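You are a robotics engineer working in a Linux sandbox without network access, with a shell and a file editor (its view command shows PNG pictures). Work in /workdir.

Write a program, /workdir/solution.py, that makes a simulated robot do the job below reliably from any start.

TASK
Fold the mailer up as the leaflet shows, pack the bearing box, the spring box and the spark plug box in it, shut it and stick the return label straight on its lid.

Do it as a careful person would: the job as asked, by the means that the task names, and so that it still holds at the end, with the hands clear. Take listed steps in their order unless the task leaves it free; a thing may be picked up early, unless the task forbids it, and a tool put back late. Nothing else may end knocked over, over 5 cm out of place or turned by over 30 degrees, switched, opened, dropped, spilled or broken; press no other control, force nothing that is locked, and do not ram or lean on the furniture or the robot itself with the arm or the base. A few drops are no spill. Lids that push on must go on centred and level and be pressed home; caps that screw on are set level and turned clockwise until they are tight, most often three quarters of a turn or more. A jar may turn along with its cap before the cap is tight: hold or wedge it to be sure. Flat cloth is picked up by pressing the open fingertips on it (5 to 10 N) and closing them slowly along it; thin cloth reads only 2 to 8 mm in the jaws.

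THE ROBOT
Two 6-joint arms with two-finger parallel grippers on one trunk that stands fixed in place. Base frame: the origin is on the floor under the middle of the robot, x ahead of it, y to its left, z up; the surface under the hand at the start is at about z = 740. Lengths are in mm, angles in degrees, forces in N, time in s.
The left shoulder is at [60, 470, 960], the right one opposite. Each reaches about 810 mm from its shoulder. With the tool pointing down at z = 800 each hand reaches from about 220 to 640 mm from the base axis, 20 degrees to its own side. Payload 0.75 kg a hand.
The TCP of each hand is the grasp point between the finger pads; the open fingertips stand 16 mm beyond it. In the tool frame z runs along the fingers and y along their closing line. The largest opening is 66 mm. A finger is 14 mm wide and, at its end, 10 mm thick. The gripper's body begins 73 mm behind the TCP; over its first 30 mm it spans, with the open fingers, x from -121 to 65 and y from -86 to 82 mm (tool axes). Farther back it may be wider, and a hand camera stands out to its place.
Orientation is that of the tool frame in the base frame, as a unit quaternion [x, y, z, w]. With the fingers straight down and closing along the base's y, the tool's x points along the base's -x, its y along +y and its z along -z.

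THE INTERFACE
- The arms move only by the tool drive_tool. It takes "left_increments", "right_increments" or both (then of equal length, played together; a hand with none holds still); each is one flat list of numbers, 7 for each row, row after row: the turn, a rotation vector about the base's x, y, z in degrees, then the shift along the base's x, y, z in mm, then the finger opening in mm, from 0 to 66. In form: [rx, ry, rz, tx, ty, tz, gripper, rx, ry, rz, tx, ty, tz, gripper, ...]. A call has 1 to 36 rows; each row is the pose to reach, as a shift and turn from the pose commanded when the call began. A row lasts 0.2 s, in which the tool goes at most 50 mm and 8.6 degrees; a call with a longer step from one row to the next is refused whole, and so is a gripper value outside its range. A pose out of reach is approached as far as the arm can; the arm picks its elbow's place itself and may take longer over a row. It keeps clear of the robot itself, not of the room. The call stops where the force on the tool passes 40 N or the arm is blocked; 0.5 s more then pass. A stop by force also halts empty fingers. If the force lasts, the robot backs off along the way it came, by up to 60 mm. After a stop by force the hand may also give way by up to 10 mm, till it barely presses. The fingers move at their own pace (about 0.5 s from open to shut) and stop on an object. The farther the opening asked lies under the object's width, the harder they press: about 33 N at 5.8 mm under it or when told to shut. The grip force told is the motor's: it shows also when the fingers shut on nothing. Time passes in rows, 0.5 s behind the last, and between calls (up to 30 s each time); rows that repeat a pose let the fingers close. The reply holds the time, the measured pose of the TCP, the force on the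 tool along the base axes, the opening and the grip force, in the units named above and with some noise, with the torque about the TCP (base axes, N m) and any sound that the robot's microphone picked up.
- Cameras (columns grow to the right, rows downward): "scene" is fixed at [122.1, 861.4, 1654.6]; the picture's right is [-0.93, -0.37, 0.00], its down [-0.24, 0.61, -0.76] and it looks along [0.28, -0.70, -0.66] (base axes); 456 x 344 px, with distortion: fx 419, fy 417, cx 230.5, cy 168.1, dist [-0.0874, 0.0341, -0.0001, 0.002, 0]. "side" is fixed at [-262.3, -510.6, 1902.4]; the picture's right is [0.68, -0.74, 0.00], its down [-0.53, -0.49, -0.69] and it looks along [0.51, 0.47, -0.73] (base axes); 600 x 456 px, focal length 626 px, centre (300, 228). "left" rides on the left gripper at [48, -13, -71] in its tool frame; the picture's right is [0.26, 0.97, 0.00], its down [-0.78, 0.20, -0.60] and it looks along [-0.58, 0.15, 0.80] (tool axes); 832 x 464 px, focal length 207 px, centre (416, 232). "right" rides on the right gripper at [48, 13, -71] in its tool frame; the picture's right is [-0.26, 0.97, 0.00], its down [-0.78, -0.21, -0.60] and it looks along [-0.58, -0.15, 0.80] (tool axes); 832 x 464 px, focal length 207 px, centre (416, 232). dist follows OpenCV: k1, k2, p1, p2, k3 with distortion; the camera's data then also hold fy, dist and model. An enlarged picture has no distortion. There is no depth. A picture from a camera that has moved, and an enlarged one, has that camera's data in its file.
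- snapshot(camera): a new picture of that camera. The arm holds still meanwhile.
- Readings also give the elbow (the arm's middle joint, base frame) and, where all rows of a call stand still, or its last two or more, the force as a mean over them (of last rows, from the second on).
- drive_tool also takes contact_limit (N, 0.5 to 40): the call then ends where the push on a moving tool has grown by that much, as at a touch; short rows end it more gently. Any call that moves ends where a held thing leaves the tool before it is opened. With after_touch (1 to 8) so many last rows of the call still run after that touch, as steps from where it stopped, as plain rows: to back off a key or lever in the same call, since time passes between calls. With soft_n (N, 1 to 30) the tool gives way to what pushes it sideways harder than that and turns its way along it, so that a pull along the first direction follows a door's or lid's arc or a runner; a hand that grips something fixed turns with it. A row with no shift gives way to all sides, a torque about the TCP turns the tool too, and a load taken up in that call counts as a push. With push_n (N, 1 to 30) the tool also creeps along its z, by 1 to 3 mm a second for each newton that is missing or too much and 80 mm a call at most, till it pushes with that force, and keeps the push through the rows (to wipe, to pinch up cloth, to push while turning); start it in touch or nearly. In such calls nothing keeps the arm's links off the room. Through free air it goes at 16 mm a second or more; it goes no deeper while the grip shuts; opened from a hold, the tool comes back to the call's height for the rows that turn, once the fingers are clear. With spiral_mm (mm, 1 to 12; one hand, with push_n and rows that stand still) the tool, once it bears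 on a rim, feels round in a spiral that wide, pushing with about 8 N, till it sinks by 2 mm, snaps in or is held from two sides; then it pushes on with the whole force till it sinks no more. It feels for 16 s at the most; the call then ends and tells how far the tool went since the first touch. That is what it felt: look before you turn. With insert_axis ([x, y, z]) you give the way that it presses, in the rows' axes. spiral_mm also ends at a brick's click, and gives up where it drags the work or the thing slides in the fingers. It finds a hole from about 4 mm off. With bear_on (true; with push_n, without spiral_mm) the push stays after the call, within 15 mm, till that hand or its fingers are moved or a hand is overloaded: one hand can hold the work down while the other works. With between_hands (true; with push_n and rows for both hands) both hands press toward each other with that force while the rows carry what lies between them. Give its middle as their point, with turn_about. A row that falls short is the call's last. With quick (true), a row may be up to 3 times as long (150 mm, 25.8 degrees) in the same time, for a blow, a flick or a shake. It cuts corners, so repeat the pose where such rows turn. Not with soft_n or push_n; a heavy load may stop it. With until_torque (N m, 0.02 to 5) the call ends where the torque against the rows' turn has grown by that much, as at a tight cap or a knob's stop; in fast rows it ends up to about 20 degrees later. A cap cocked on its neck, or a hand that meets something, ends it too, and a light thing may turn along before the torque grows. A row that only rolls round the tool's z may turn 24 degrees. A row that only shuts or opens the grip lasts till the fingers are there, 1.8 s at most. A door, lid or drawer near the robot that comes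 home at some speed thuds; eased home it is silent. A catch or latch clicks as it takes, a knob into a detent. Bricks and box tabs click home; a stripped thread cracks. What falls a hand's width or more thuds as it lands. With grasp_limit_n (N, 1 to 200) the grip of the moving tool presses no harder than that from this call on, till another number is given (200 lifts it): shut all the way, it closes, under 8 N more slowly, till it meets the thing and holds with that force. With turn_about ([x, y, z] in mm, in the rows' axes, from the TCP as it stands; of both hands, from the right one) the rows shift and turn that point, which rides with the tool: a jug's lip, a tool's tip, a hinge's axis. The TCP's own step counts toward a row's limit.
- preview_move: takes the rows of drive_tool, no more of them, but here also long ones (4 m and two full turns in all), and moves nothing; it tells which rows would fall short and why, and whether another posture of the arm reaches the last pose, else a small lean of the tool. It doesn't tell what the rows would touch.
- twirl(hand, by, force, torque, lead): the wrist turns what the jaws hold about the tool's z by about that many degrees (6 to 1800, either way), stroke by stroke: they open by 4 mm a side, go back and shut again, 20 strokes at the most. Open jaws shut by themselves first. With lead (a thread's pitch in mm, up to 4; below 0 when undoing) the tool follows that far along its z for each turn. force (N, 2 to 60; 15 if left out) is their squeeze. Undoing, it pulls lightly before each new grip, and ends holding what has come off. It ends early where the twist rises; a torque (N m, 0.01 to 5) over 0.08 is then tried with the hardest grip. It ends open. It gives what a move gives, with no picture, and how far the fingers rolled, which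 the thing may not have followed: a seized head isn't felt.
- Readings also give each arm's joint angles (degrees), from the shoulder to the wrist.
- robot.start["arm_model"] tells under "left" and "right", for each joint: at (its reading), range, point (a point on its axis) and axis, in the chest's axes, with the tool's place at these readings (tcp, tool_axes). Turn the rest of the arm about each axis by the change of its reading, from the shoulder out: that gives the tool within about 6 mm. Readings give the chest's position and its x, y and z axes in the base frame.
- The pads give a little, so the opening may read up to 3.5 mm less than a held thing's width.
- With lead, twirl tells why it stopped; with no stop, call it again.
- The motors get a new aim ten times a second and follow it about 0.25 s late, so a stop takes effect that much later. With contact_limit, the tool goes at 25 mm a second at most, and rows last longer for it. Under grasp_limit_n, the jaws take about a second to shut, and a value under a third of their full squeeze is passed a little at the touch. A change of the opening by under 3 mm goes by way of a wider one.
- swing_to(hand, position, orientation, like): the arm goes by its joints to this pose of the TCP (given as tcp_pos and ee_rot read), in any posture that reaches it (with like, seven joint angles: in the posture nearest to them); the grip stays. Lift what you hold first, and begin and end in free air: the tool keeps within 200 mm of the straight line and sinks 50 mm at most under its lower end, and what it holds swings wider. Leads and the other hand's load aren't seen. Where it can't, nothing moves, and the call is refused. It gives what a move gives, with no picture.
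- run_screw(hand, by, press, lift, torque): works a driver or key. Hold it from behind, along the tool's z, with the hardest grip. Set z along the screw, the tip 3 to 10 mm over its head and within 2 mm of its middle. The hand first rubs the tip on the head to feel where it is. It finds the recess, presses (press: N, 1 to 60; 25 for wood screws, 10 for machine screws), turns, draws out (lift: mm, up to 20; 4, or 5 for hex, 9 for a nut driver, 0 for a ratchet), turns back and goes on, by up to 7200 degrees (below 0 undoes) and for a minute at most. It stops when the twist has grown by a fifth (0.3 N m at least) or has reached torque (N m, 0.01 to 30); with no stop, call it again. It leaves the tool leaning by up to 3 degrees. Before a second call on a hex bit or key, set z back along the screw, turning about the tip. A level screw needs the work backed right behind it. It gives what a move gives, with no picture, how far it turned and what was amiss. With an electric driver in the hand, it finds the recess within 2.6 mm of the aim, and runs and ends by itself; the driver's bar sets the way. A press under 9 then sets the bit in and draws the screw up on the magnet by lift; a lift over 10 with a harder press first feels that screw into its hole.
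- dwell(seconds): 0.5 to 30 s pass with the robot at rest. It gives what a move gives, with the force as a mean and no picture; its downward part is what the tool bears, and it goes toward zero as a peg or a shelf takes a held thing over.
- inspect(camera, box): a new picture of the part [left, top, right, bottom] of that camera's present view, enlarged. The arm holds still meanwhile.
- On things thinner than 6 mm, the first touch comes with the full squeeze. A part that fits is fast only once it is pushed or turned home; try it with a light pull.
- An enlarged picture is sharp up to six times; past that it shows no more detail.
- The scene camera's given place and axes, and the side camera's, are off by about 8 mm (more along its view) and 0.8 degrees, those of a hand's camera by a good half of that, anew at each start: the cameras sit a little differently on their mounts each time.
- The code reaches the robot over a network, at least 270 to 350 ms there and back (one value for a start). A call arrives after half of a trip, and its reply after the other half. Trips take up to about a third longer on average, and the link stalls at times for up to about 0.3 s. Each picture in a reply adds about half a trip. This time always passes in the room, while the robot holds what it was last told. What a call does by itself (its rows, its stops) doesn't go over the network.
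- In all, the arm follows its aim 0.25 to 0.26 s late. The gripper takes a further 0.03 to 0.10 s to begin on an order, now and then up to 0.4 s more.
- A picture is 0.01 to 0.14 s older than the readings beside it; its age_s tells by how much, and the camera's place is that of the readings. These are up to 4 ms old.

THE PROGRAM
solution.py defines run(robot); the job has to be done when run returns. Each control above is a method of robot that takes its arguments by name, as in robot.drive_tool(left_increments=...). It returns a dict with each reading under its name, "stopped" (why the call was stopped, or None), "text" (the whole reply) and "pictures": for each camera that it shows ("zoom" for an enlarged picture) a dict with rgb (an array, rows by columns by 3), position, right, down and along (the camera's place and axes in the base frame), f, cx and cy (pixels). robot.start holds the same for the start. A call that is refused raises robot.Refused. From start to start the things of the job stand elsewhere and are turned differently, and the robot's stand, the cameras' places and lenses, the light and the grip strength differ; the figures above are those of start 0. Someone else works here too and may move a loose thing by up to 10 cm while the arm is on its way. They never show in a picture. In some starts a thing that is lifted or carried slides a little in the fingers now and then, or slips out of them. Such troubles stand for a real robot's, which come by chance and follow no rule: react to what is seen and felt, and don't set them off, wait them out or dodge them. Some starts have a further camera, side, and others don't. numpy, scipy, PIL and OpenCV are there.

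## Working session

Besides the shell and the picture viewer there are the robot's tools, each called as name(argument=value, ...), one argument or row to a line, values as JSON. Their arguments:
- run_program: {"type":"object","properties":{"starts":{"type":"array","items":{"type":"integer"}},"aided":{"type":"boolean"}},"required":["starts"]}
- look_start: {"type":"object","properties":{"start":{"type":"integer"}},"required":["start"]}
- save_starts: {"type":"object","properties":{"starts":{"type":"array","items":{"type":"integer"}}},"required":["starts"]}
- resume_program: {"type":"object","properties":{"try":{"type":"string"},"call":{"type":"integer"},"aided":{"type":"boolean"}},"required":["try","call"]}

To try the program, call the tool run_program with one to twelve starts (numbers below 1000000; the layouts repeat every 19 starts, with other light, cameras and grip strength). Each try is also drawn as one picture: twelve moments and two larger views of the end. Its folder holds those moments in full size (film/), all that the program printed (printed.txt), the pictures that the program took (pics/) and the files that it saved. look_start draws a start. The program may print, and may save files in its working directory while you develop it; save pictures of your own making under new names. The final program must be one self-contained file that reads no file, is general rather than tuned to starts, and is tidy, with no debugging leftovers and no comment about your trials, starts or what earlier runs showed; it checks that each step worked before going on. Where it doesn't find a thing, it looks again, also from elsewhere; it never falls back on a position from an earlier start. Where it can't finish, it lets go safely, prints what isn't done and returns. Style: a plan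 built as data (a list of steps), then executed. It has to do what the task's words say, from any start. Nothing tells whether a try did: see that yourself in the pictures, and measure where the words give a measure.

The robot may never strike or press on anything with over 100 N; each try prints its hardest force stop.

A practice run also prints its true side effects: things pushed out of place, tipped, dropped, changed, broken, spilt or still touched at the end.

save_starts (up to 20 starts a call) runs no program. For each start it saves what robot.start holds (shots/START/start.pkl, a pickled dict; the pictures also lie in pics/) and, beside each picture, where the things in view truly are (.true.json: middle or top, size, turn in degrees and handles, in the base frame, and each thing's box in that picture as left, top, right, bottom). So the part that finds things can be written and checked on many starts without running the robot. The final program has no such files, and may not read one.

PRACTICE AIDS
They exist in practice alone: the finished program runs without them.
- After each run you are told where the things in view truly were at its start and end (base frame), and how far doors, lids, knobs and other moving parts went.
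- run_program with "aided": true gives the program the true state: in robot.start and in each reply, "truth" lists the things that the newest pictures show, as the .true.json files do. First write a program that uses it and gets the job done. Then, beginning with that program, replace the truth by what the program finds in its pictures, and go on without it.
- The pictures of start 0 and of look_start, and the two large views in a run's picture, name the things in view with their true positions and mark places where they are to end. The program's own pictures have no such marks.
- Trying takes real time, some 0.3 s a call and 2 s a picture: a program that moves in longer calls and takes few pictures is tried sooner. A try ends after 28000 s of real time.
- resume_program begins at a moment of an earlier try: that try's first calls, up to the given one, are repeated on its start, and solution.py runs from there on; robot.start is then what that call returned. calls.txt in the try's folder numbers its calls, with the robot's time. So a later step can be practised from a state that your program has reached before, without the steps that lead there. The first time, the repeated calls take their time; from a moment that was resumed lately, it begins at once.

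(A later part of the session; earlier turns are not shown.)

run_program(
  starts=[195,196,197,198,199,200,201,202,203,204,205,206],
  aided=true,
)

```text
start 195: the program ran to its end; ended at 1999 s after 640 calls; force stops 1, the hardest at 40 N; side effects: none; picture: runs/086_start195/film.png
truly, at the start (base frame, mm): mailer middle [465.0, 20.0, 741.0], turned 106.0 degrees; bearing box middle [551.0, 372.0, 749.0], turned -24.0 degrees; mailer inside top [461.0, 19.0, 743.0], turned 106.0 degrees; spring box middle [332.0, 302.0, 749.0], turned 6.0 degrees; spark plug box middle [670.0, 286.0, 751.0], turned -102.0 degrees; return label middle [440.0, -383.0, 815.0], turned -73.0 degrees; mailer right inner wall middle [410.0, 216.0, 741.0], turned to 0.0 degrees (shut 90.0, open 0.0); mailer lid middle [297.0, -27.0, 741.0], turned to -0.0 degrees (shut 90.0, open 0.0); mailer left lid wing middle [328.0, -138.0, 741.0], turned to 0.0 degrees (shut 90.0, open 0.0); mailer back wall middle [380.0, -4.0, 741.0], turned to -0.0 degrees (shut 90.0, open 0.0); mailer left back ear middle [415.0, -124.0, 741.0], turned to 0.0 degrees (shut 90.0, open 0.0); mailer right wall top middle [419.0, 183.0, 741.0], turned to 0.0 degrees (shut 90.0, open 0.0); mailer right outer wall middle [428.0, 150.0, 741.0], turned to -0.0 degrees (shut 90.0, open 0.0); mailer right back ear middle [348.0, 117.0, 741.0], turned to 0.0 degrees (shut 90.0, open 0.0); mailer tuck flap middle [217.0, -50.0, 741.0], turned to -0.0 degrees (shut 90.0, open 0.0); mailer left outer wall middle [501.0, -110.0, 741.0], turned to -0.0 degrees (shut 90.0, open 0.0)
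truly, at the end (base frame, mm): mailer inside top [363.0, 16.0, 743.0], turned -91.0 degrees; return label middle [356.0, -4.0, 804.0], turned -89.0 degrees; label feeder middle [481.0, -371.0, 777.0], turned -73.0 degrees; mailer left wall top middle [360.0, 116.0, 804.0], turned to 91.5 degrees (shut 90.0, open 0.0); mailer left outer wall middle [360.0, 120.0, 773.0], turned to 89.6 degrees (shut 90.0, open 0.0); mailer left lid wing middle [361.0, 107.0, 779.0], turned to 92.5 degrees (shut 90.0, open 0.0); mailer right wall top middle [358.0, -84.0, 804.0], turned to 91.0 degrees (shut 90.0, open 0.0); mailer left inner wall middle [360.0, 112.0, 773.0], turned to 87.8 degrees (shut 90.0, open 0.0); mailer right outer wall middle [358.0, -87.0, 773.0], turned to 89.6 degrees (shut 90.0, open 0.0); mailer right inner wall middle [358.0, -80.0, 773.0], turned to 88.3 degrees (shut 90.0, open 0.0); mailer right lid wing middle [359.0, -73.0, 779.0], turned to 97.7 degrees (shut 90.0, open 0.0); mailer lid middle [360.0, 16.0, 802.0], turned to 92.1 degrees (shut 90.0, open 0.0); mailer back wall middle [415.0, 16.0, 773.0], turned to 90.4 degrees (shut 90.0, open 0.0)
truly, parts that move: mailer right inner wall turns from 90 (shut) to 0 (open) degrees: 0 at the start, 0 to 98.9 on the way, 88.3 at the end; mailer lid turns from 90 (shut) to 0 (open) degrees: -0 at the start, -3.8 to 93.5 on the way, 92.1 at the end; mailer left lid wing turns from 90 (shut) to 0 (open) degrees: 0 at the start, -0.1 to 154.9 on the way, 92.5 at the end; mailer back wall turns from 90 (shut) to 0 (open) degrees: -0 at the start, -0 to 148.8 on the way, 90.4 at the end; mailer left back ear turns from 90 (shut) to 0 (open) degrees: 0 at the start, -30.7 to 152.3 on the way, 89.5 at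 the end; mailer right wall top turns from 90 (shut) to 0 (open) degrees: 0 at the start, -0.2 to 99.7 on the way, 91 at the end; mailer right outer wall turns from 90 (shut) to 0 (open) degrees: -0 at the start, -0 to 90.4 on the way, 89.6 at the end; mailer right back ear turns from 90 (shut) to 0 (open) degrees: 0 at the start, -30.7 to 153.2 on the way, 89.5 at the end
pin force [-3.4, 3.9, 18.6] [47.6, 38.8, 0.0, 83.7, 35.2, 37.3, -61.6]
1868 s, pin the label: stopped in row 11 (left hand): the force on the tool passed its limit at 40 N (the readings are from after the stop); the commanded pose is now the measured one
END front=89 back=90 lid=94 tuck=89 lo=90 li=90 lfe=90 lbe=90 lw=92 ro=90 ri=90 rfe=90 rbe=90 rw=96

start 196: the program ran to its end; ended at 2020 s after 661 calls; force stops 0; side effects: none; picture: runs/086_start196/film.png
truly, at the start (base frame, mm): mailer middle [350.0, 54.0, 741.0], turned -74.0 degrees; bearing box middle [527.0, 412.0, 749.0], turned 84.0 degrees; mailer inside top [354.0, 55.0, 743.0], turned -74.0 degrees; spring box middle [377.0, 371.0, 749.0], turned 9.0 degrees; spark plug box middle [436.0, 281.0, 751.0], turned -114.0 degrees; return label middle [469.0, -239.0, 815.0], turned -91.0 degrees; mailer right outer wall middle [389.0, -76.0, 741.0], turned to -0.0 degrees (shut 90.0, open 0.0); mailer right front ear middle [303.0, -91.0, 741.0], turned to -0.0 degrees (shut 90.0, open 0.0); mailer right wall top middle [398.0, -109.0, 741.0], turned to 0.0 degrees (shut 90.0, open 0.0); mailer right inner wall middle [408.0, -142.0, 741.0], turned to 0.0 degrees (shut 90.0, open 0.0); mailer front wall middle [266.0, 29.0, 741.0], turned to 0.0 degrees (shut 90.0, open 0.0); mailer right back ear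 middle [469.0, -42.0, 741.0], turned to 0.0 degrees (shut 90.0, open 0.0); mailer back wall middle [435.0, 79.0, 741.0], turned to -0.0 degrees (shut 90.0, open 0.0); mailer left inner wall middle [293.0, 250.0, 741.0], turned to 0.0 degrees (shut 90.0, open 0.0); mailer right lid wing middle [551.0, -7.0, 741.0], turned to 0.0 degrees (shut 90.0, open 0.0); label feeder middle [512.0, -240.0, 777.0], turned -91.0 degrees
truly, at the end (base frame, mm): mailer inside top [381.0, 28.0, 743.0], turned -89.0 degrees; return label middle [492.0, -357.0, 740.0], turned 118.0 degrees; label feeder middle [512.0, -240.0, 777.0], turned -91.0 degrees; mailer left wall top middle [375.0, 129.0, 805.0], turned to 87.4 degrees (shut 90.0, open 0.0); mailer left outer wall middle [375.0, 132.0, 773.0], turned to 89.6 degrees (shut 90.0, open 0.0); mailer left lid wing middle [378.0, 119.0, 779.0], turned to 93.3 degrees (shut 90.0, open 0.0); mailer left inner wall middle [376.0, 125.0, 774.0], turned to 92.0 degrees (shut 90.0, open 0.0); mailer right wall top middle [378.0, -72.0, 804.0], turned to 92.4 degrees (shut 90.0, open 0.0); mailer right outer wall middle [378.0, -75.0, 773.0], turned to 89.6 degrees (shut 90.0, open 0.0); mailer lid middle [379.0, 28.0, 802.0], turned to 92.8 degrees (shut 90.0, open 0.0); mailer right inner wall middle [378.0, -68.0, 773.0], turned to 87.0 degrees (shut 90.0, open 0.0); mailer right lid wing middle [380.0, -59.0, 779.0], turned to 100.9 degrees (shut 90.0, open 0.0); mailer back wall middle [433.0, 29.0, 773.0], turned to 89.7 degrees (shut 90.0, open 0.0); mailer leaflet middle [749.0, 119.0, 873.0], turned -98.0 degrees; mailer front wall middle [320.0, 28.0, 773.0], turned to 90.2 degrees (shut 90.0, open 0.0)
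truly, parts that move: mailer right outer wall turns from 90 (shut) to 0 (open) degrees: -0 at the start, -0 to 90.5 on the way, 89.6 at the end; mailer right front ear turns from 90 (shut) to 0 (open) degrees: -0 at the start, -26.1 to 151.8 on the way, 89.5 at the end; mailer right wall top turns from 90 (shut) to 0 (open) degrees: 0 at the start, -0.3 to 92.9 on the way, 92.4 at the end; mailer right inner wall turns from 90 (shut) to 0 (open) degrees: 0 at the start, 0 to 99.2 on the way, 87 at the end; mailer front wall turns from 90 (shut) to 0 (open) degrees: 0 at the start, 0 to 147.4 on the way, 90.2 at the end; mailer right back ear turns from 90 (shut) to 0 (open) degrees: 0 at the start, -27.1 to 155 on the way, 89.5 at the end; mailer back wall turns from 90 (shut) to 0 (open) degrees: -0 at the start, -0 to 147.4 on the way, 89.7 at the end; mailer left inner wall turns from 90 (shut) to 0 (open) degrees: 0 at the start, 0 to 99.8 on the way, 92 at the end
1806 s, stick the label on: stopped in row 10 (right hand): the held thing left the tool; the commanded pose is now the measured one
1835 s, stick the label on: the label is not where it was
1875 s, stick the label on: the label is not to be seen
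1892 s, stick the label on: the label is not to be seen
1920 s, stick the label on: the label is not where it was
1950 s, stick the label on: the label is not where it was
1982 s, stick the label on: the label is not where it was
2010 s, stick the label on: the label is not where it was
FAILED 35 stick the label on the label is not where it was | front=89 back=90 lid=94 tuck=82 lo=90 li=90 lfe=90 lbe=90 lw=94 ro=90 ri=90 rfe=90 rbe=90 rw=100

start 197: the program ran to its end; ended at 2038 s after 679 calls; force stops 1, the hardest at 44 N; side effects: none; picture: runs/086_start197/film.png
truly, at the start (base frame, mm): mailer middle [341.0, -58.0, 741.0], turned -72.0 degrees; bearing box middle [378.0, 351.0, 749.0], turned 80.0 degrees; mailer inside top [345.0, -56.0, 743.0], turned -72.0 degrees; spring box middle [603.0, 205.0, 749.0], turned -155.0 degrees; spark plug box middle [318.0, 221.0, 751.0], turned 16.0 degrees; return label middle [500.0, -309.0, 815.0], turned -90.0 degrees; mailer right outer wall middle [384.0, -186.0, 741.0], turned to -0.0 degrees (shut 90.0, open 0.0); mailer front wall middle [258.0, -85.0, 741.0], turned to 0.0 degrees (shut 90.0, open 0.0); mailer right front ear middle [298.0, -203.0, 741.0], turned to -0.0 degrees (shut 90.0, open 0.0); mailer right wall top middle [395.0, -219.0, 741.0], turned to 0.0 degrees (shut 90.0, open 0.0); mailer back wall middle [425.0, -30.0, 741.0], turned to -0.0 degrees (shut 90.0, open 0.0); mailer right back ear middle [463.0, -149.0, 741.0], turned to 0.0 degrees (shut 90.0, open 0.0); mailer right inner wall middle [405.0, -251.0, 741.0], turned to 0.0 degrees (shut 90.0, open 0.0); mailer left front ear middle [219.0, 34.0, 741.0], turned to -0.0 degrees (shut 90.0, open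 0.0); mailer left outer wall middle [298.0, 71.0, 741.0], turned to -0.0 degrees (shut 90.0, open 0.0); mailer left inner wall middle [276.0, 136.0, 741.0], turned to 0.0 degrees (shut 90.0, open 0.0)
truly, at the end (base frame, mm): mailer inside top [361.0, 27.0, 743.0], turned -86.0 degrees; return label middle [358.0, 8.0, 804.0], turned -84.0 degrees; label feeder middle [543.0, -309.0, 777.0], turned -90.0 degrees; mailer left wall top middle [350.0, 127.0, 804.0], turned to 91.2 degrees (shut 90.0, open 0.0); mailer left outer wall middle [350.0, 130.0, 773.0], turned to 89.6 degrees (shut 90.0, open 0.0); mailer left lid wing middle [352.0, 117.0, 779.0], turned to 92.2 degrees (shut 90.0, open 0.0); mailer right wall top middle [363.0, -74.0, 804.0], turned to 90.8 degrees (shut 90.0, open 0.0); mailer left inner wall middle [351.0, 123.0, 773.0], turned to 88.2 degrees (shut 90.0, open 0.0); mailer right outer wall middle [363.0, -77.0, 773.0], turned to 89.6 degrees (shut 90.0, open 0.0); mailer right lid wing middle [363.0, -64.0, 779.0], turned to 94.1 degrees (shut 90.0, open 0.0); mailer right inner wall middle [363.0, -70.0, 773.0], turned to 88.5 degrees (shut 90.0, open 0.0); mailer lid middle [357.0, 27.0, 802.0], turned to 91.2 degrees (shut 90.0, open 0.0); mailer back wall middle [412.0, 30.0, 773.0], turned to 91.2 degrees (shut 90.0, open 0.0)
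truly, parts that move: mailer right outer wall turns from 90 (shut) to 0 (open) degrees: -0 at the start, -0 to 90.5 on the way, 89.6 at the end; mailer front wall turns from 90 (shut) to 0 (open) degrees: 0 at the start, 0 to 146.8 on the way, 89.1 at the end; mailer right front ear turns from 90 (shut) to 0 (open) degrees: -0 at the start, -24.3 to 153.2 on the way, 89.5 at the end; mailer right wall top turns from 90 (shut) to 0 (open) degrees: 0 at the start, -0.3 to 98.3 on the way, 90.8 at the end; mailer back wall turns from 90 (shut) to 0 (open) degrees: -0 at the start, -0 to 149 on the way, 91.2 at the end; mailer right back ear turns from 90 (shut) to 0 (open) degrees: 0 at the start, -31.3 to 155.3 on the way, 89.5 at the end; mailer right inner wall turns from 90 (shut) to 0 (open) degrees: 0 at the start, 0 to 100.4 on the way, 88.5 at the end; mailer left front ear turns from 90 (shut) to 0 (open) degrees: -0 at the start, -24.3 to 151.8 on the way, 89.5 at the end
1328 s, pack the bearing box: stopped in row 5 (left hand): the held thing left the tool; the commanded pose is now the measured one
28 pack the bearing box tries 2
pin force [-4.1, 2.7, 16.2] [47.8, 37.6, 0.0, 85.8, 31.6, 38.4, -66.7]
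1906 s, pin the label: stopped in row 4 (left hand): the force on the tool passed its limit at 44 N (the readings are from after the stop); the commanded pose is now the measured one
END front=90 back=91 lid=93 tuck=85 lo=90 li=90 lfe=90 lbe=90 lw=91 ro=90 ri=90 rfe=90 rbe=90 rw=93

start 198: the program ran to its end; ended at 1984 s after 643 calls; force stops 1, the hardest at 40 N; side effects: none; picture: runs/086_start198/film.png
truly, at the start (base frame, mm): mailer middle [330.0, 39.0, 741.0], turned -86.0 degrees; bearing box middle [405.0, 373.0, 749.0], turned -7.0 degrees; mailer inside top [334.0, 39.0, 743.0], turned -86.0 degrees; spring box middle [446.0, 529.0, 749.0], turned 154.0 degrees; spark plug box middle [295.0, 346.0, 751.0], turned 39.0 degrees; return label middle [451.0, -312.0, 815.0], turned -82.0 degrees; mailer right front ear middle [253.0, -92.0, 741.0], turned to -0.0 degrees (shut 90.0, open 0.0); mailer right outer wall middle [341.0, -96.0, 741.0], turned to -0.0 degrees (shut 90.0, open 0.0); mailer front wall middle [243.0, 32.0, 741.0], turned to -0.0 degrees (shut 90.0, open 0.0); mailer right wall top middle [343.0, -131.0, 741.0], turned to 0.0 degrees (shut 90.0, open 0.0); mailer right inner wall middle [346.0, -165.0, 741.0], turned to 0.0 degrees (shut 90.0, open 0.0); mailer right back ear middle [426.0, -79.0, 741.0], turned to 0.0 degrees (shut 90.0, open 0.0); mailer back wall middle [418.0, 46.0, 741.0], turned to -0.0 degrees (shut 90.0, open 0.0); mailer left front ear middle [234.0, 157.0, 741.0], turned to -0.0 degrees (shut 90.0, open 0.0); mailer left outer wall middle [320.0, 173.0, 741.0], turned to -0.0 degrees (shut 90.0, open 0.0); mailer right lid wing middle [513.0, -63.0, 741.0], turned to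 0.0 degrees (shut 90.0, open 0.0)
truly, at the end (base frame, mm): return label middle [372.0, 12.0, 804.0], turned -86.0 degrees; label feeder middle [493.0, -307.0, 777.0], turned -82.0 degrees; mailer left wall top middle [367.0, 132.0, 804.0], turned to 90.9 degrees (shut 90.0, open 0.0); mailer left outer wall middle [367.0, 135.0, 773.0], turned to 89.6 degrees (shut 90.0, open 0.0); mailer left lid wing middle [369.0, 122.0, 779.0], turned to 92.3 degrees (shut 90.0, open 0.0); mailer left inner wall middle [368.0, 128.0, 773.0], turned to 88.5 degrees (shut 90.0, open 0.0); mailer right wall top middle [379.0, -69.0, 805.0], turned to 88.2 degrees (shut 90.0, open 0.0); mailer right outer wall middle [379.0, -72.0, 773.0], turned to 89.6 degrees (shut 90.0, open 0.0); mailer right lid wing middle [379.0, -59.0, 779.0], turned to 93.1 degrees (shut 90.0, open 0.0); mailer right inner wall middle [379.0, -65.0, 774.0], turned to 91.1 degrees (shut 90.0, open 0.0); mailer lid middle [373.0, 31.0, 802.0], turned to 91.2 degrees (shut 90.0, open 0.0); mailer back wall middle [429.0, 35.0, 773.0], turned to 91.2 degrees (shut 90.0, open 0.0)
truly, parts that move: mailer right front ear turns from 90 (shut) to 0 (open) degrees: -0 at the start, -25.3 to 151.9 on the way, 89.5 at the end; mailer right outer wall turns from 90 (shut) to 0 (open) degrees: -0 at the start, -0 to 90.4 on the way, 89.6 at the end; mailer front wall turns from 90 (shut) to 0 (open) degrees: -0 at the start, -0 to 147.1 on the way, 89.1 at the end; mailer right wall top turns from 90 (shut) to 0 (open) degrees: 0 at the start, -0.2 to 99.8 on the way, 88.2 at the end; mailer right inner wall turns from 90 (shut) to 0 (open) degrees: 0 at the start, 0 to 99.3 on the way, 91.1 at the end; mailer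 right back ear turns from 90 (shut) to 0 (open) degrees: 0 at the start, -29.4 to 149.7 on the way, 89.5 at the end; mailer back wall turns from 90 (shut) to 0 (open) degrees: -0 at the start, -0 to 148.5 on the way, 91.2 at the end; mailer left front ear turns from 90 (shut) to 0 (open) degrees: -0 at the start, -11 to 152.6 on the way, 89.5 at the end
1232 s, pack the bearing box: stopped in row 17 (left hand): the held thing left the tool; the commanded pose is now the measured one
28 pack the bearing box tries 2
pin force [-1.7, 3.1, 18.6] [46.4, 39.1, 0.0, 83.5, 30.0, 40.7, -65.4]
1851 s, pin the label: stopped in row 5 (left hand): the force on the tool passed its limit at 40 N (the readings are from after the stop); the commanded pose is now the measured one
END front=90 back=92 lid=92 tuck=85 lo=90 li=90 lfe=90 lbe=90 lw=92 ro=90 ri=90 rfe=90 rbe=90 rw=96

start 199: the program ran to its end; ended at 1856 s after 607 calls; force stops 1, the hardest at 44 N; side effects: none; picture: runs/086_start199/film.png
truly, at the start (base frame, mm): mailer middle [279.0, 47.0, 741.0], turned -91.0 degrees; bearing box middle [337.0, 500.0, 749.0], turned 116.0 degrees; mailer inside top [283.0, 47.0, 743.0], turned -91.0 degrees; spring box middle [511.0, 237.0, 749.0], turned -91.0 degrees; spark plug box middle [479.0, 423.0, 751.0], turned 7.0 degrees; return label middle [451.0, -361.0, 815.0], turned -86.0 degrees; mailer left inner wall middle [283.0, 251.0, 741.0], turned to 0.0 degrees (shut 90.0, open 0.0); mailer right outer wall middle [277.0, -88.0, 741.0], turned to -0.0 degrees (shut 90.0, open 0.0); mailer right back ear middle [364.0, -79.0, 741.0], turned to 0.0 degrees (shut 90.0, open 0.0); mailer back wall middle [367.0, 46.0, 741.0], turned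 to -0.0 degrees (shut 90.0, open 0.0); mailer right wall top middle [277.0, -123.0, 741.0], turned to 0.0 degrees (shut 90.0, open 0.0); mailer right front ear middle [191.0, -77.0, 741.0], turned to -0.0 degrees (shut 90.0, open 0.0); mailer front wall middle [192.0, 48.0, 741.0], turned to -0.0 degrees (shut 90.0, open 0.0); mailer left wall top middle [282.0, 217.0, 741.0], turned to 0.0 degrees (shut 90.0, open 0.0); mailer right inner wall middle [276.0, -157.0, 741.0], turned to 0.0 degrees (shut 90.0, open 0.0); mailer left back ear middle [368.0, 171.0, 741.0], turned to 0.0 degrees (shut 90.0, open 0.0)
truly, at the end (base frame, mm): mailer inside top [357.0, 21.0, 743.0], turned -89.0 degrees; return label middle [349.0, 0.0, 804.0], turned -89.0 degrees; label feeder middle [494.0, -358.0, 777.0], turned -86.0 degrees; mailer left wall top middle [352.0, 121.0, 805.0], turned to 90.3 degrees (shut 90.0, open 0.0); mailer left outer wall middle [352.0, 124.0, 773.0], turned to 89.6 degrees (shut 90.0, open 0.0); mailer left lid wing middle [353.0, 112.0, 779.0], turned to 93.1 degrees (shut 90.0, open 0.0); mailer left inner wall middle [352.0, 117.0, 773.0], turned to 89.1 degrees (shut 90.0, open 0.0); mailer right wall top middle [355.0, -79.0, 804.0], turned to 90.9 degrees (shut 90.0, open 0.0); mailer right outer wall middle [355.0, -83.0, 773.0], turned to 89.6 degrees (shut 90.0, open 0.0); mailer right lid wing middle [355.0, -69.0, 779.0], turned to 94.1 degrees (shut 90.0, open 0.0); mailer right inner wall middle [355.0, -76.0, 773.0], turned to 88.4 degrees (shut 90.0, open 0.0); mailer lid middle [353.0, 21.0, 802.0], turned to 91.2 degrees (shut 90.0, open 0.0); mailer back wall middle [409.0, 22.0, 773.0], turned to 91.2 degrees (shut 90.0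, open 0.0)
truly, parts that move: mailer left inner wall turns from 90 (shut) to 0 (open) degrees: 0 at the start, 0 to 100.3 on the way, 89.1 at the end; mailer right outer wall turns from 90 (shut) to 0 (open) degrees: -0 at the start, -0 to 90.4 on the way, 89.6 at the end; mailer right back ear turns from 90 (shut) to 0 (open) degrees: 0 at the start, -18.5 to 150.1 on the way, 89.5 at the end; mailer back wall turns from 90 (shut) to 0 (open) degrees: -0 at the start, -0 to 150.7 on the way, 91.2 at the end; mailer right wall top turns from 90 (shut) to 0 (open) degrees: 0 at the start, -0.2 to 99.7 on the way, 90.9 at the end; mailer right front ear turns from 90 (shut) to 0 (open) degrees: -0 at the start, -19.9 to 152.9 on the way, 89.5 at the end; mailer front wall turns from 90 (shut) to 0 (open) degrees: -0 at the start, -0 to 145.2 on the way, 89 at the end; mailer left wall top turns from 90 (shut) to 0 (open) degrees: 0 at the start, -0.1 to 99.8 on the way, 90.3 at the end
pin force [0.1, 2.2, 21.4] [48.8, 38.6, 0.0, 84.3, 31.1, 38.9, -65.0]
1724 s, pin the label: stopped in row 4 (left hand): the force on the tool passed its limit at 44 N (the readings are from after the stop); the commanded pose is now the measured one
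END front=90 back=91 lid=92 tuck=85 lo=90 li=90 lfe=90 lbe=90 lw=92 ro=90 ri=90 rfe=90 rbe=90 rw=93

start 200: the program ran to its end; ended at 2363 s after 794 calls; force stops 2, the hardest at 44 N; side effects: none; picture: runs/086_start200/film.png
truly, at the start (base frame, mm): mailer middle [357.0, -96.0, 741.0], turned -59.0 degrees; bearing box middle [501.0, 156.0, 749.0], turned 104.0 degrees; mailer inside top [360.0, -94.0, 743.0], turned -59.0 degrees; spring box middle [437.0, 379.0, 749.0], turned 136.0 degrees; spark plug box middle [444.0, 259.0, 751.0], turned 20.0 degrees; return label middle [602.0, -296.0, 815.0], turned -93.0 degrees; mailer left lid wing middle [447.0, 93.0, 741.0], turned to 0.0 degrees (shut 90.0, open 0.0); mailer left back ear middle [366.0, 56.0, 741.0], turned to 0.0 degrees (shut 90.0, open 0.0); mailer left inner wall middle [251.0, 78.0, 741.0], turned to 0.0 degrees (shut 90.0, open 0.0); mailer front wall middle [282.0, -142.0, 741.0], turned to 0.0 degrees (shut 90.0, open 0.0); mailer left wall top middle [269.0, 49.0, 741.0], turned to 0.0 degrees (shut 90.0, open 0.0); mailer left front ear middle [218.0, -34.0, 741.0], turned to -0.0 degrees (shut 90.0, open 0.0); mailer left outer wall middle [287.0, 19.0, 741.0], turned to -0.0 degrees (shut 90.0, open 0.0); mailer right front ear middle [347.0, -248.0, 741.0], turned to -0.0 degrees (shut 90.0, open 0.0); mailer lid middle [506.0, -6.0, 741.0], turned to -0.0 degrees (shut 90.0, open 0.0); mailer back wall middle [432.0, -51.0, 741.0], turned to -0.0 degrees (shut 90.0, open 0.0)
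truly, at the end (base frame, mm): return label middle [366.0, -2.0, 804.0], turned -94.0 degrees; mailer left wall top middle [377.0, 118.0, 805.0], turned to 89.5 degrees (shut 90.0, open 0.0); label feeder middle [645.0, -299.0, 777.0], turned -93.0 degrees; mailer left outer wall middle [377.0, 122.0, 773.0], turned to 89.6 degrees (shut 90.0, open 0.0); mailer left lid wing middle [377.0, 108.0, 779.0], turned to 94.4 degrees (shut 90.0, open 0.0); mailer left inner wall middle [377.0, 115.0, 774.0], turned to 89.9 degrees (shut 90.0, open 0.0); mailer right wall top middle [362.0, -82.0, 804.0], turned to 90.8 degrees (shut 90.0, open 0.0); mailer right outer wall middle [362.0, -85.0, 773.0], turned to 89.6 degrees (shut 90.0, open 0.0); mailer right inner wall middle [363.0, -78.0, 773.0], turned to 88.6 degrees (shut 90.0, open 0.0); mailer right lid wing middle [364.0, -70.0, 779.0], turned to 97.8 degrees (shut 90.0, open 0.0); mailer lid middle [370.0, 18.0, 802.0], turned to 91.2 degrees (shut 90.0, open 0.0); mailer back wall middle [425.0, 14.0, 773.0], turned to 91.2 degrees (shut 90.0, open 0.0)
truly, parts that move: mailer left lid wing turns from 90 (shut) to 0 (open) degrees: 0 at the start, -3.7 to 158 on the way, 94.4 at the end; mailer left back ear turns from 90 (shut) to 0 (open) degrees: 0 at the start, -31.3 to 152.1 on the way, 89.5 at the end; mailer left inner wall turns from 90 (shut) to 0 (open) degrees: 0 at the start, 0 to 99.8 on the way, 89.9 at the end; mailer front wall turns from 90 (shut) to 0 (open) degrees: 0 at the start, 0 to 145.3 on the way, 89.2 at the end; mailer left wall top turns from 90 (shut) to 0 (open) degrees: 0 at the start, -0.1 to 99.6 on the way, 89.5 at the end; mailer left front ear turns from 90 (shut) to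 0 (open) degrees: -0 at the start, -20.2 to 152.3 on the way, 89.5 at the end; mailer left outer wall turns from 90 (shut) to 0 (open) degrees: -0 at the start, -0 to 90.4 on the way, 89.6 at the end; mailer right front ear turns from 90 (shut) to 0 (open) degrees: -0 at the start, -20.2 to 152.2 on the way, 89.5 at the end
179 s, lay the blank square: stopped in row 16 (right hand): the force on the tool passed its limit at 40 N (the readings are from after the stop); the commanded pose is now the measured one
4 lay the blank square tries 2
1621 s, pack the spark plug box: the spark plug box is not clearly seen
30 pack the spark plug box tries 2
pin force [0.2, -0.5, 19.3] [45.3, 41.9, 0.0, 77.4, 35.8, 46.6, -72.3]
2231 s, pin the label: stopped in row 6 (left hand): the force on the tool passed its limit at 44 N (the readings are from after the stop); the commanded pose is now the measured one
END front=90 back=92 lid=93 tuck=86 lo=90 li=90 lfe=90 lbe=90 lw=91 ro=90 ri=90 rfe=90 rbe=90 rw=96

start 201: the program ran to its end; ended at 1995 s after 654 calls; force stops 1, the hardest at 48 N; side effects: none; picture: runs/086_start201/film.png
truly, at the start (base frame, mm): mailer middle [246.0, -75.0, 741.0], turned -119.0 degrees; bearing box middle [331.0, 279.0, 749.0], turned 108.0 degrees; mailer inside top [250.0, -77.0, 743.0], turned -119.0 degrees; spring box middle [352.0, 372.0, 749.0], turned -70.0 degrees; spark plug box middle [444.0, 228.0, 751.0], turned 161.0 degrees; return label middle [454.0, -434.0, 815.0], turned -50.0 degrees; mailer back wall middle [323.0, -119.0, 741.0], turned to -0.0 degrees (shut 90.0, open 0.0); mailer left inner wall middle [346.0, 103.0, 741.0], turned to 0.0 degrees (shut 90.0, open 0.0); mailer left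 back ear middle [383.0, -9.0, 741.0], turned to 0.0 degrees (shut 90.0, open 0.0); mailer lid middle [398.0, -161.0, 741.0], turned to -0.0 degrees (shut 90.0, open 0.0); mailer left wall top middle [329.0, 73.0, 741.0], turned to 0.0 degrees (shut 90.0, open 0.0); mailer left lid wing middle [455.0, -60.0, 741.0], turned to 0.0 degrees (shut 90.0, open 0.0); mailer left outer wall middle [312.0, 42.0, 741.0], turned to -0.0 degrees (shut 90.0, open 0.0); mailer left front ear middle [231.0, 76.0, 741.0], turned to -0.0 degrees (shut 90.0, open 0.0); mailer tuck flap middle [470.0, -201.0, 741.0], turned to -0.0 degrees (shut 90.0, open 0.0); mailer right back ear middle [261.0, -227.0, 741.0], turned to 0.0 degrees (shut 90.0, open 0.0)
truly, at the end (base frame, mm): mailer inside top [368.0, 24.0, 743.0], turned -89.0 degrees; return label middle [365.0, 3.0, 804.0], turned -90.0 degrees; label feeder middle [487.0, -407.0, 777.0], turned -50.0 degrees; mailer left wall top middle [362.0, 124.0, 804.0], turned to 91.2 degrees (shut 90.0, open 0.0); mailer left outer wall middle [362.0, 128.0, 773.0], turned to 89.6 degrees (shut 90.0, open 0.0); mailer left lid wing middle [363.0, 115.0, 779.0], turned to 93.3 degrees (shut 90.0, open 0.0); mailer right wall top middle [366.0, -76.0, 805.0], turned to 89.8 degrees (shut 90.0, open 0.0); mailer left inner wall middle [362.0, 120.0, 773.0], turned to 88.2 degrees (shut 90.0, open 0.0); mailer right outer wall middle [366.0, -80.0, 773.0], turned to 89.6 degrees (shut 90.0, open 0.0); mailer right lid wing middle [367.0, -66.0, 779.0], turned to 95.7 degrees (shut 90.0, open 0.0); mailer right inner wall middle [366.0, -72.0, 774.0], turned to 89.5 degrees (shut 90.0, open 0.0); mailer lid middle [364.0, 24.0, 802.0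], turned to 91.2 degrees (shut 90.0, open 0.0); mailer leaflet middle [688.0, 77.0, 873.0], turned -86.0 degrees; mailer back wall middle [420.0, 25.0, 773.0], turned to 91.2 degrees (shut 90.0, open 0.0)
truly, parts that move: mailer back wall turns from 90 (shut) to 0 (open) degrees: -0 at the start, -0 to 149.8 on the way, 91.2 at the end; mailer left inner wall turns from 90 (shut) to 0 (open) degrees: 0 at the start, 0 to 99.7 on the way, 88.2 at the end; mailer left back ear turns from 90 (shut) to 0 (open) degrees: 0 at the start, -34.8 to 153.5 on the way, 89.5 at the end; mailer lid turns from 90 (shut) to 0 (open) degrees: -0 at the start, -3.4 to 91.9 on the way, 91.2 at the end; mailer left wall top turns from 90 (shut) to 0 (open) degrees: 0 at the start, -0.2 to 99.7 on the way, 91.2 at the end; mailer left lid wing turns from 90 (shut) to 0 (open) degrees: 0 at the start, 0 to 156.1 on the way, 93.3 at the end; mailer left outer wall turns from 90 (shut) to 0 (open) degrees: -0 at the start, -0.1 to 90.5 on the way, 89.6 at the end; mailer left front ear turns from 90 (shut) to 0 (open) degrees: -0 at the start, -25.3 to 152.5 on the way, 89.5 at the end
pin force [-5.9, 9.4, 23.7] [46.8, 38.7, 0.0, 83.4, 31.8, 40.7, -65.5]
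1864 s, pin the label: stopped in row 10 (left hand): the force on the tool passed its limit at 48 N (the readings are from after the stop); the commanded pose is now the measured one
END front=90 back=92 lid=93 tuck=84 lo=90 li=90 lfe=90 lbe=90 lw=93 ro=90 ri=90 rfe=90 rbe=90 rw=95

start 202: the program ran to its end; ended at 1976 s after 636 calls; force stops 1, the hardest at 41 N; side effects: none; picture: runs/086_start202/film.png
truly, at the start (base frame, mm): mailer middle [317.0, 3.0, 741.0], turned -93.0 degrees; bearing box middle [303.0, 391.0, 749.0], turned -157.0 degrees; mailer inside top [321.0, 3.0, 743.0], turned -93.0 degrees; spring box middle [585.0, 172.0, 749.0], turned 45.0 degrees; spark plug box middle [491.0, 305.0, 751.0], turned 15.0 degrees; return label middle [517.0, -401.0, 815.0], turned -120.0 degrees; mailer left inner wall middle [326.0, 207.0, 741.0], turned to 0.0 degrees (shut 90.0, open 0.0); mailer left wall top middle [325.0, 173.0, 741.0], turned to 0.0 degrees (shut 90.0, open 0.0); mailer left outer wall middle [323.0, 138.0, 741.0], turned to -0.0 degrees (shut 90.0, open 0.0); mailer left back ear middle [410.0, 124.0, 741.0], turned to 0.0 degrees (shut 90.0, open 0.0); mailer right front ear middle [225.0, -118.0, 741.0], turned to -0.0 degrees (shut 90.0, open 0.0); mailer right outer wall middle [312.0, -132.0, 741.0], turned to -0.0 degrees (shut 90.0, open 0.0); mailer front wall middle [230.0, 7.0, 741.0], turned to -0.0 degrees (shut 90.0, open 0.0); mailer left front ear middle [236.0, 132.0, 741.0], turned to -0.0 degrees (shut 90.0, open 0.0); mailer right wall top middle [310.0, -167.0, 741.0], turned to 0.0 degrees (shut 90.0, open 0.0); mailer left lid wing middle [497.0, 110.0, 741.0], turned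 to 0.0 degrees (shut 90.0, open 0.0)
truly, at the end (base frame, mm): return label middle [356.0, -3.0, 804.0], turned -82.0 degrees; label feeder middle [555.0, -422.0, 777.0], turned -120.0 degrees; mailer left wall top middle [348.0, 121.0, 804.0], turned to 92.6 degrees (shut 90.0, open 0.0); mailer left outer wall middle [348.0, 124.0, 773.0], turned to 89.6 degrees (shut 90.0, open 0.0); mailer left lid wing middle [350.0, 111.0, 779.0], turned to 94.1 degrees (shut 90.0, open 0.0); mailer right wall top middle [365.0, -79.0, 805.0], turned to 88.5 degrees (shut 90.0, open 0.0); mailer left inner wall middle [348.0, 117.0, 773.0], turned to 86.7 degrees (shut 90.0, open 0.0); mailer right outer wall middle [366.0, -82.0, 773.0], turned to 89.6 degrees (shut 90.0, open 0.0); mailer right inner wall middle [365.0, -75.0, 774.0], turned to 90.8 degrees (shut 90.0, open 0.0); mailer right lid wing middle [365.0, -68.0, 779.0], turned to 95.8 degrees (shut 90.0, open 0.0); mailer lid middle [357.0, 21.0, 802.0], turned to 91.2 degrees (shut 90.0, open 0.0); mailer back wall middle [412.0, 26.0, 773.0], turned to 91.2 degrees (shut 90.0, open 0.0)
truly, parts that move: mailer left inner wall turns from 90 (shut) to 0 (open) degrees: 0 at the start, 0 to 99.2 on the way, 86.7 at the end; mailer left wall top turns from 90 (shut) to 0 (open) degrees: 0 at the start, -0.2 to 98.1 on the way, 92.6 at the end; mailer left outer wall turns from 90 (shut) to 0 (open) degrees: -0 at the start, -0 to 90.5 on the way, 89.6 at the end; mailer left back ear turns from 90 (shut) to 0 (open) degrees: 0 at the start, -21.4 to 153.5 on the way, 89.5 at the end; mailer right front ear turns from 90 (shut) to 0 (open) degrees: -0 at the start, -26.9 to 152.3 on the way, 89.5 at the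 end; mailer right outer wall turns from 90 (shut) to 0 (open) degrees: -0 at the start, -0 to 90.5 on the way, 89.6 at the end; mailer front wall turns from 90 (shut) to 0 (open) degrees: -0 at the start, -0 to 147.7 on the way, 89.1 at the end; mailer left front ear turns from 90 (shut) to 0 (open) degrees: -0 at the start, -26.9 to 152 on the way, 89.5 at the end
pin force [1.1, 0.2, 19.6] [47.6, 37.5, 0.0, 86.2, 33.0, 36.4, -67.1]
1845 s, pin the label: stopped in row 15 (left hand): the force on the tool passed its limit at 41 N (the readings are from after the stop); the commanded pose is now the measured one
END front=90 back=91 lid=93 tuck=86 lo=90 li=90 lfe=90 lbe=90 lw=93 ro=90 ri=90 rfe=90 rbe=90 rw=95

start 203: the program ran to its end; ended at 1866 s after 601 calls; force stops 1, the hardest at 44 N; side effects: none; picture: runs/086_start203/film.png
truly, at the start (base frame, mm): mailer middle [329.0, 16.0, 741.0], turned -89.0 degrees; bearing box middle [503.0, 439.0, 749.0], turned 165.0 degrees; mailer inside top [333.0, 16.0, 743.0], turned -89.0 degrees; spring box middle [468.0, 249.0, 749.0], turned -161.0 degrees; spark plug box middle [594.0, 366.0, 751.0], turned -113.0 degrees; return label middle [452.0, -254.0, 815.0], turned -103.0 degrees; mailer left inner wall middle [323.0, 220.0, 741.0], turned to 0.0 degrees (shut 90.0, open 0.0); mailer left wall top middle [324.0, 186.0, 741.0], turned to 0.0 degrees (shut 90.0, open 0.0); mailer left outer wall middle [325.0, 151.0, 741.0], turned to -0.0 degrees (shut 90.0, open 0.0); mailer left back ear middle [412.0, 143.0, 741.0], turned to 0.0 degrees (shut 90.0, open 0.0); mailer front wall middle [241.0, 14.0, 741.0], turned to 0.0 degrees (shut 90.0, open 0.0); mailer left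 front ear middle [239.0, 139.0, 741.0], turned to -0.0 degrees (shut 90.0, open 0.0); mailer right front ear middle [245.0, -111.0, 741.0], turned to -0.0 degrees (shut 90.0, open 0.0); mailer right outer wall middle [332.0, -119.0, 741.0], turned to -0.0 degrees (shut 90.0, open 0.0); mailer back wall middle [417.0, 18.0, 741.0], turned to -0.0 degrees (shut 90.0, open 0.0); mailer left lid wing middle [500.0, 135.0, 741.0], turned to 0.0 degrees (shut 90.0, open 0.0)
truly, at the end (base frame, mm): mailer inside top [370.0, 71.0, 743.0], turned -90.0 degrees; return label middle [362.0, 53.0, 804.0], turned -90.0 degrees; label feeder middle [494.0, -264.0, 777.0], turned -103.0 degrees; mailer left wall top middle [367.0, 171.0, 805.0], turned to 89.9 degrees (shut 90.0, open 0.0); mailer left outer wall middle [367.0, 174.0, 773.0], turned to 89.6 degrees (shut 90.0, open 0.0); mailer left lid wing middle [367.0, 161.0, 779.0], turned to 93.1 degrees (shut 90.0, open 0.0); mailer left inner wall middle [367.0, 167.0, 774.0], turned to 89.5 degrees (shut 90.0, open 0.0); mailer lid middle [366.0, 71.0, 802.0], turned to 91.2 degrees (shut 90.0, open 0.0); mailer back wall middle [422.0, 70.0, 773.0], turned to 91.2 degrees (shut 90.0, open 0.0); mailer right wall top middle [366.0, -30.0, 804.0], turned to 92.3 degrees (shut 90.0, open 0.0); mailer front wall middle [309.0, 71.0, 773.0], turned to 89.1 degrees (shut 90.0, open 0.0); mailer leaflet middle [761.0, 181.0, 873.0], turned -86.0 degrees; mailer right outer wall middle [366.0, -33.0, 773.0], turned to 89.6 degrees (shut 90.0, open 0.0); mailer right inner wall middle [366.0, -26.0, 773.0], turned to 87.1 degrees (shut 90.0, open 0.0); mailer right lid wing middle [367.0, -18.0, 779.0], turned to 97.2 degrees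 (shut 90.0, open 0.0)
truly, parts that move: mailer left inner wall turns from 90 (shut) to 0 (open) degrees: 0 at the start, 0 to 99.6 on the way, 89.5 at the end; mailer left wall top turns from 90 (shut) to 0 (open) degrees: 0 at the start, -0.1 to 99.6 on the way, 89.9 at the end; mailer left outer wall turns from 90 (shut) to 0 (open) degrees: -0 at the start, -0 to 90.5 on the way, 89.6 at the end; mailer left back ear turns from 90 (shut) to 0 (open) degrees: 0 at the start, -31.6 to 154.7 on the way, 89.5 at the end; mailer front wall turns from 90 (shut) to 0 (open) degrees: 0 at the start, 0 to 147.6 on the way, 89.1 at the end; mailer left front ear turns from 90 (shut) to 0 (open) degrees: -0 at the start, -12.1 to 152.3 on the way, 89.5 at the end; mailer right front ear turns from 90 (shut) to 0 (open) degrees: -0 at the start, -26.9 to 152.1 on the way, 89.5 at the end; mailer right outer wall turns from 90 (shut) to 0 (open) degrees: -0 at the start, -0 to 90.4 on the way, 89.6 at the end
pin force [-3.2, 4.6, 19.9] [43.6, 34.4, 0.0, 92.4, 35.7, 38.2, -74.2]
1730 s, pin the label: stopped in row 4 (left hand): the force on the tool passed its limit at 44 N (the readings are from after the stop); the commanded pose is now the measured one
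END front=89 back=92 lid=94 tuck=83 lo=90 li=90 lfe=90 lbe=90 lw=92 ro=90 ri=90 rfe=90 rbe=90 rw=93

start 204: the program ran to its end; ended at 2004 s after 647 calls; force stops 1, the hardest at 40 N; side effects: none; picture: runs/086_start204/film.png
truly, at the start (base frame, mm): mailer middle [368.0, 41.0, 741.0], turned -100.0 degrees; bearing box middle [742.0, 274.0, 749.0], turned -8.0 degrees; mailer inside top [372.0, 41.0, 743.0], turned -100.0 degrees; spring box middle [505.0, 355.0, 749.0], turned -138.0 degrees; spark plug box middle [387.0, 375.0, 751.0], turned 79.0 degrees; return label middle [590.0, -357.0, 815.0], turned -81.0 degrees; mailer left wall top middle [399.0, 208.0, 741.0], turned to 0.0 degrees (shut 90.0, open 0.0); mailer left front ear middle [305.0, 180.0, 741.0], turned to -0.0 degrees (shut 90.0, open 0.0); mailer left inner wall middle [405.0, 242.0, 741.0], turned to 0.0 degrees (shut 90.0, open 0.0); mailer left outer wall middle [393.0, 174.0, 741.0], turned to -0.0 degrees (shut 90.0, open 0.0); mailer right outer wall middle [344.0, -91.0, 741.0], turned to -0.0 degrees (shut 90.0, open 0.0); mailer right wall top middle [338.0, -126.0, 741.0], turned to 0.0 degrees (shut 90.0, open 0.0); mailer left back ear middle [476.0, 149.0, 741.0], turned to 0.0 degrees (shut 90.0, open 0.0); mailer right front ear middle [261.0, -66.0, 741.0], turned to -0.0 degrees (shut 90.0, open 0.0); mailer right back ear middle [431.0, -97.0, 741.0], turned to 0.0 degrees (shut 90.0, open 0.0); mailer right inner wall middle [332.0, -160.0, 741.0], turned to 0.0 degrees (shut 90.0, open 0.0)
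truly, at the end (base frame, mm): mailer inside top [350.0, 27.0, 743.0], turned -90.0 degrees; return label middle [345.0, 10.0, 804.0], turned -85.0 degrees; mailer left wall top middle [347.0, 127.0, 805.0], turned to 88.9 degrees (shut 90.0, open 0.0); label feeder middle [632.0, -350.0, 777.0], turned -81.0 degrees; mailer left outer wall middle [347.0, 130.0, 773.0], turned to 89.6 degrees (shut 90.0, open 0.0); mailer left inner wall middle [347.0, 123.0, 774.0], turned to 90.5 degrees (shut 90.0, open 0.0); mailer right wall top middle [345.0, -73.0, 805.0], turned to 89.7 degrees (shut 90.0, open 0.0); mailer right outer wall middle [345.0, -77.0, 773.0], turned to 89.6 degrees (shut 90.0, open 0.0); mailer right lid wing middle [346.0, -63.0, 779.0], turned to 95.7 degrees (shut 90.0, open 0.0); mailer right inner wall middle [345.0, -70.0, 774.0], turned to 89.6 degrees (shut 90.0, open 0.0); mailer lid middle [346.0, 27.0, 802.0], turned to 91.2 degrees (shut 90.0, open 0.0); mailer back wall middle [402.0, 26.0, 773.0], turned to 91.2 degrees (shut 90.0, open 0.0)
truly, parts that move: mailer left wall top turns from 90 (shut) to 0 (open) degrees: 0 at the start, -0.2 to 97 on the way, 88.9 at the end; mailer left front ear turns from 90 (shut) to 0 (open) degrees: -0 at the start, -23.7 to 153.2 on the way, 89.5 at the end; mailer left inner wall turns from 90 (shut) to 0 (open) degrees: 0 at the start, 0 to 102.9 on the way, 90.5 at the end; mailer left outer wall turns from 90 (shut) to 0 (open) degrees: -0 at the start, -0 to 90.5 on the way, 89.6 at the end; mailer right outer wall turns from 90 (shut) to 0 (open) degrees: -0 at the start, -0 to 90.4 on the way, 89.6 at the end; mailer right wall top turns from 90 (shut) to 0 (open) degrees: 0 at the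 start, -0.3 to 99.9 on the way, 89.7 at the end; mailer left back ear turns from 90 (shut) to 0 (open) degrees: 0 at the start, -38.9 to 156.4 on the way, 89.5 at the end; mailer right front ear turns from 90 (shut) to 0 (open) degrees: -0 at the start, -23.7 to 152.7 on the way, 89.5 at the end
543 s, fold the back wall up: it does not stay
10 fold the back wall up tries 2
pin force [1.2, 0.3, 18.0] [48.4, 38.8, 0.0, 84.4, 30.2, 41.6, -67.0]
1873 s, pin the label: stopped in row 5 (left hand): the force on the tool passed its limit at 40 N (the readings are from after the stop); the commanded pose is now the measured one
END front=90 back=91 lid=93 tuck=86 lo=90 li=90 lfe=90 lbe=90 lw=93 ro=90 ri=90 rfe=90 rbe=90 rw=96

start 205: the program ran to its end; ended at 1943 s after 627 calls; force stops 1, the hardest at 44 N; side effects: none; picture: runs/086_start205/film.png
truly, at the start (base frame, mm): mailer middle [443.0, -13.0, 741.0], turned 72.0 degrees; bearing box middle [290.0, 376.0, 749.0], turned 149.0 degrees; mailer inside top [439.0, -11.0, 743.0], turned 72.0 degrees; spring box middle [510.0, 294.0, 749.0], turned -65.0 degrees; spark plug box middle [377.0, 242.0, 751.0], turned 160.0 degrees; return label middle [596.0, -289.0, 815.0], turned -100.0 degrees; mailer right lid wing middle [313.0, 152.0, 741.0], turned to 0.0 degrees (shut 90.0, open 0.0); mailer right back ear middle [400.0, 133.0, 741.0], turned to 0.0 degrees (shut 90.0, open 0.0); mailer right wall top middle [496.0, 149.0, 741.0], turned to 0.0 degrees (shut 90.0, open 0.0); mailer right inner wall middle [507.0, 181.0, 741.0], turned to 0.0 degrees (shut 90.0, open 0.0); mailer right outer wall middle [485.0, 116.0, 741.0], turned to -0.0 degrees (shut 90.0, open 0.0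); mailer left lid wing middle [241.0, -67.0, 741.0], turned to 0.0 degrees (shut 90.0, open 0.0); mailer left back ear middle [321.0, -104.0, 741.0], turned to 0.0 degrees (shut 90.0, open 0.0); mailer lid middle [277.0, 42.0, 741.0], turned to -0.0 degrees (shut 90.0, open 0.0); mailer back wall middle [359.0, 15.0, 741.0], turned to -0.0 degrees (shut 90.0, open 0.0); mailer left outer wall middle [400.0, -141.0, 741.0], turned to -0.0 degrees (shut 90.0, open 0.0)
truly, at the end (base frame, mm): mailer inside top [358.0, 21.0, 743.0], turned -90.0 degrees; return label middle [351.0, 0.0, 804.0], turned -91.0 degrees; mailer left wall top middle [354.0, 121.0, 804.0], turned to 90.5 degrees (shut 90.0, open 0.0); label feeder middle [639.0, -296.0, 777.0], turned -100.0 degrees; mailer left outer wall middle [354.0, 125.0, 773.0], turned to 89.6 degrees (shut 90.0, open 0.0); mailer left lid wing middle [355.0, 113.0, 779.0], turned to 90.7 degrees (shut 90.0, open 0.0); mailer left inner wall middle [354.0, 118.0, 773.0], turned to 88.8 degrees (shut 90.0, open 0.0); mailer right wall top middle [353.0, -79.0, 805.0], turned to 89.3 degrees (shut 90.0, open 0.0); mailer right outer wall middle [353.0, -82.0, 773.0], turned to 89.6 degrees (shut 90.0, open 0.0); mailer right lid wing middle [354.0, -69.0, 779.0], turned to 93.3 degrees (shut 90.0, open 0.0); mailer right inner wall middle [353.0, -75.0, 774.0], turned to 90.1 degrees (shut 90.0, open 0.0); mailer lid middle [354.0, 21.0, 802.0], turned to 91.2 degrees (shut 90.0, open 0.0); mailer back wall middle [409.0, 21.0, 773.0], turned to 91.2 degrees (shut 90.0, open 0.0)
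truly, parts that move: mailer right lid wing turns from 90 (shut) to 0 (open) degrees: 0 at the start, -0.1 to 161.7 on the way, 93.3 at the end; mailer right back ear turns from 90 (shut) to 0 (open) degrees: 0 at the start, -19.8 to 150.7 on the way, 89.5 at the end; mailer right wall top turns from 90 (shut) to 0 (open) degrees: 0 at the start, -0.2 to 99.4 on the way, 89.3 at the end; mailer right inner wall turns from 90 (shut) to 0 (open) degrees: 0 at the start, 0 to 99.8 on the way, 90.1 at the end; mailer right outer wall turns from 90 (shut) to 0 (open) degrees: -0 at the start, -0 to 90.5 on the way, 89.6 at the end; mailer left lid wing turns from 90 (shut) to 0 (open) degrees: 0 at the start, -0.1 to 152.1 on the way, 90.7 at the end; mailer left back ear turns from 90 (shut) to 0 (open) degrees: 0 at the start, -19.8 to 151.1 on the way, 89.5 at the end; mailer lid turns from 90 (shut) to 0 (open) degrees: -0 at the start, -4.3 to 91.3 on the way, 91.2 at the end
pin force [-0.2, 0.8, 16.8] [49.0, 38.9, 0.0, 83.6, 30.8, 39.8, -64.1]
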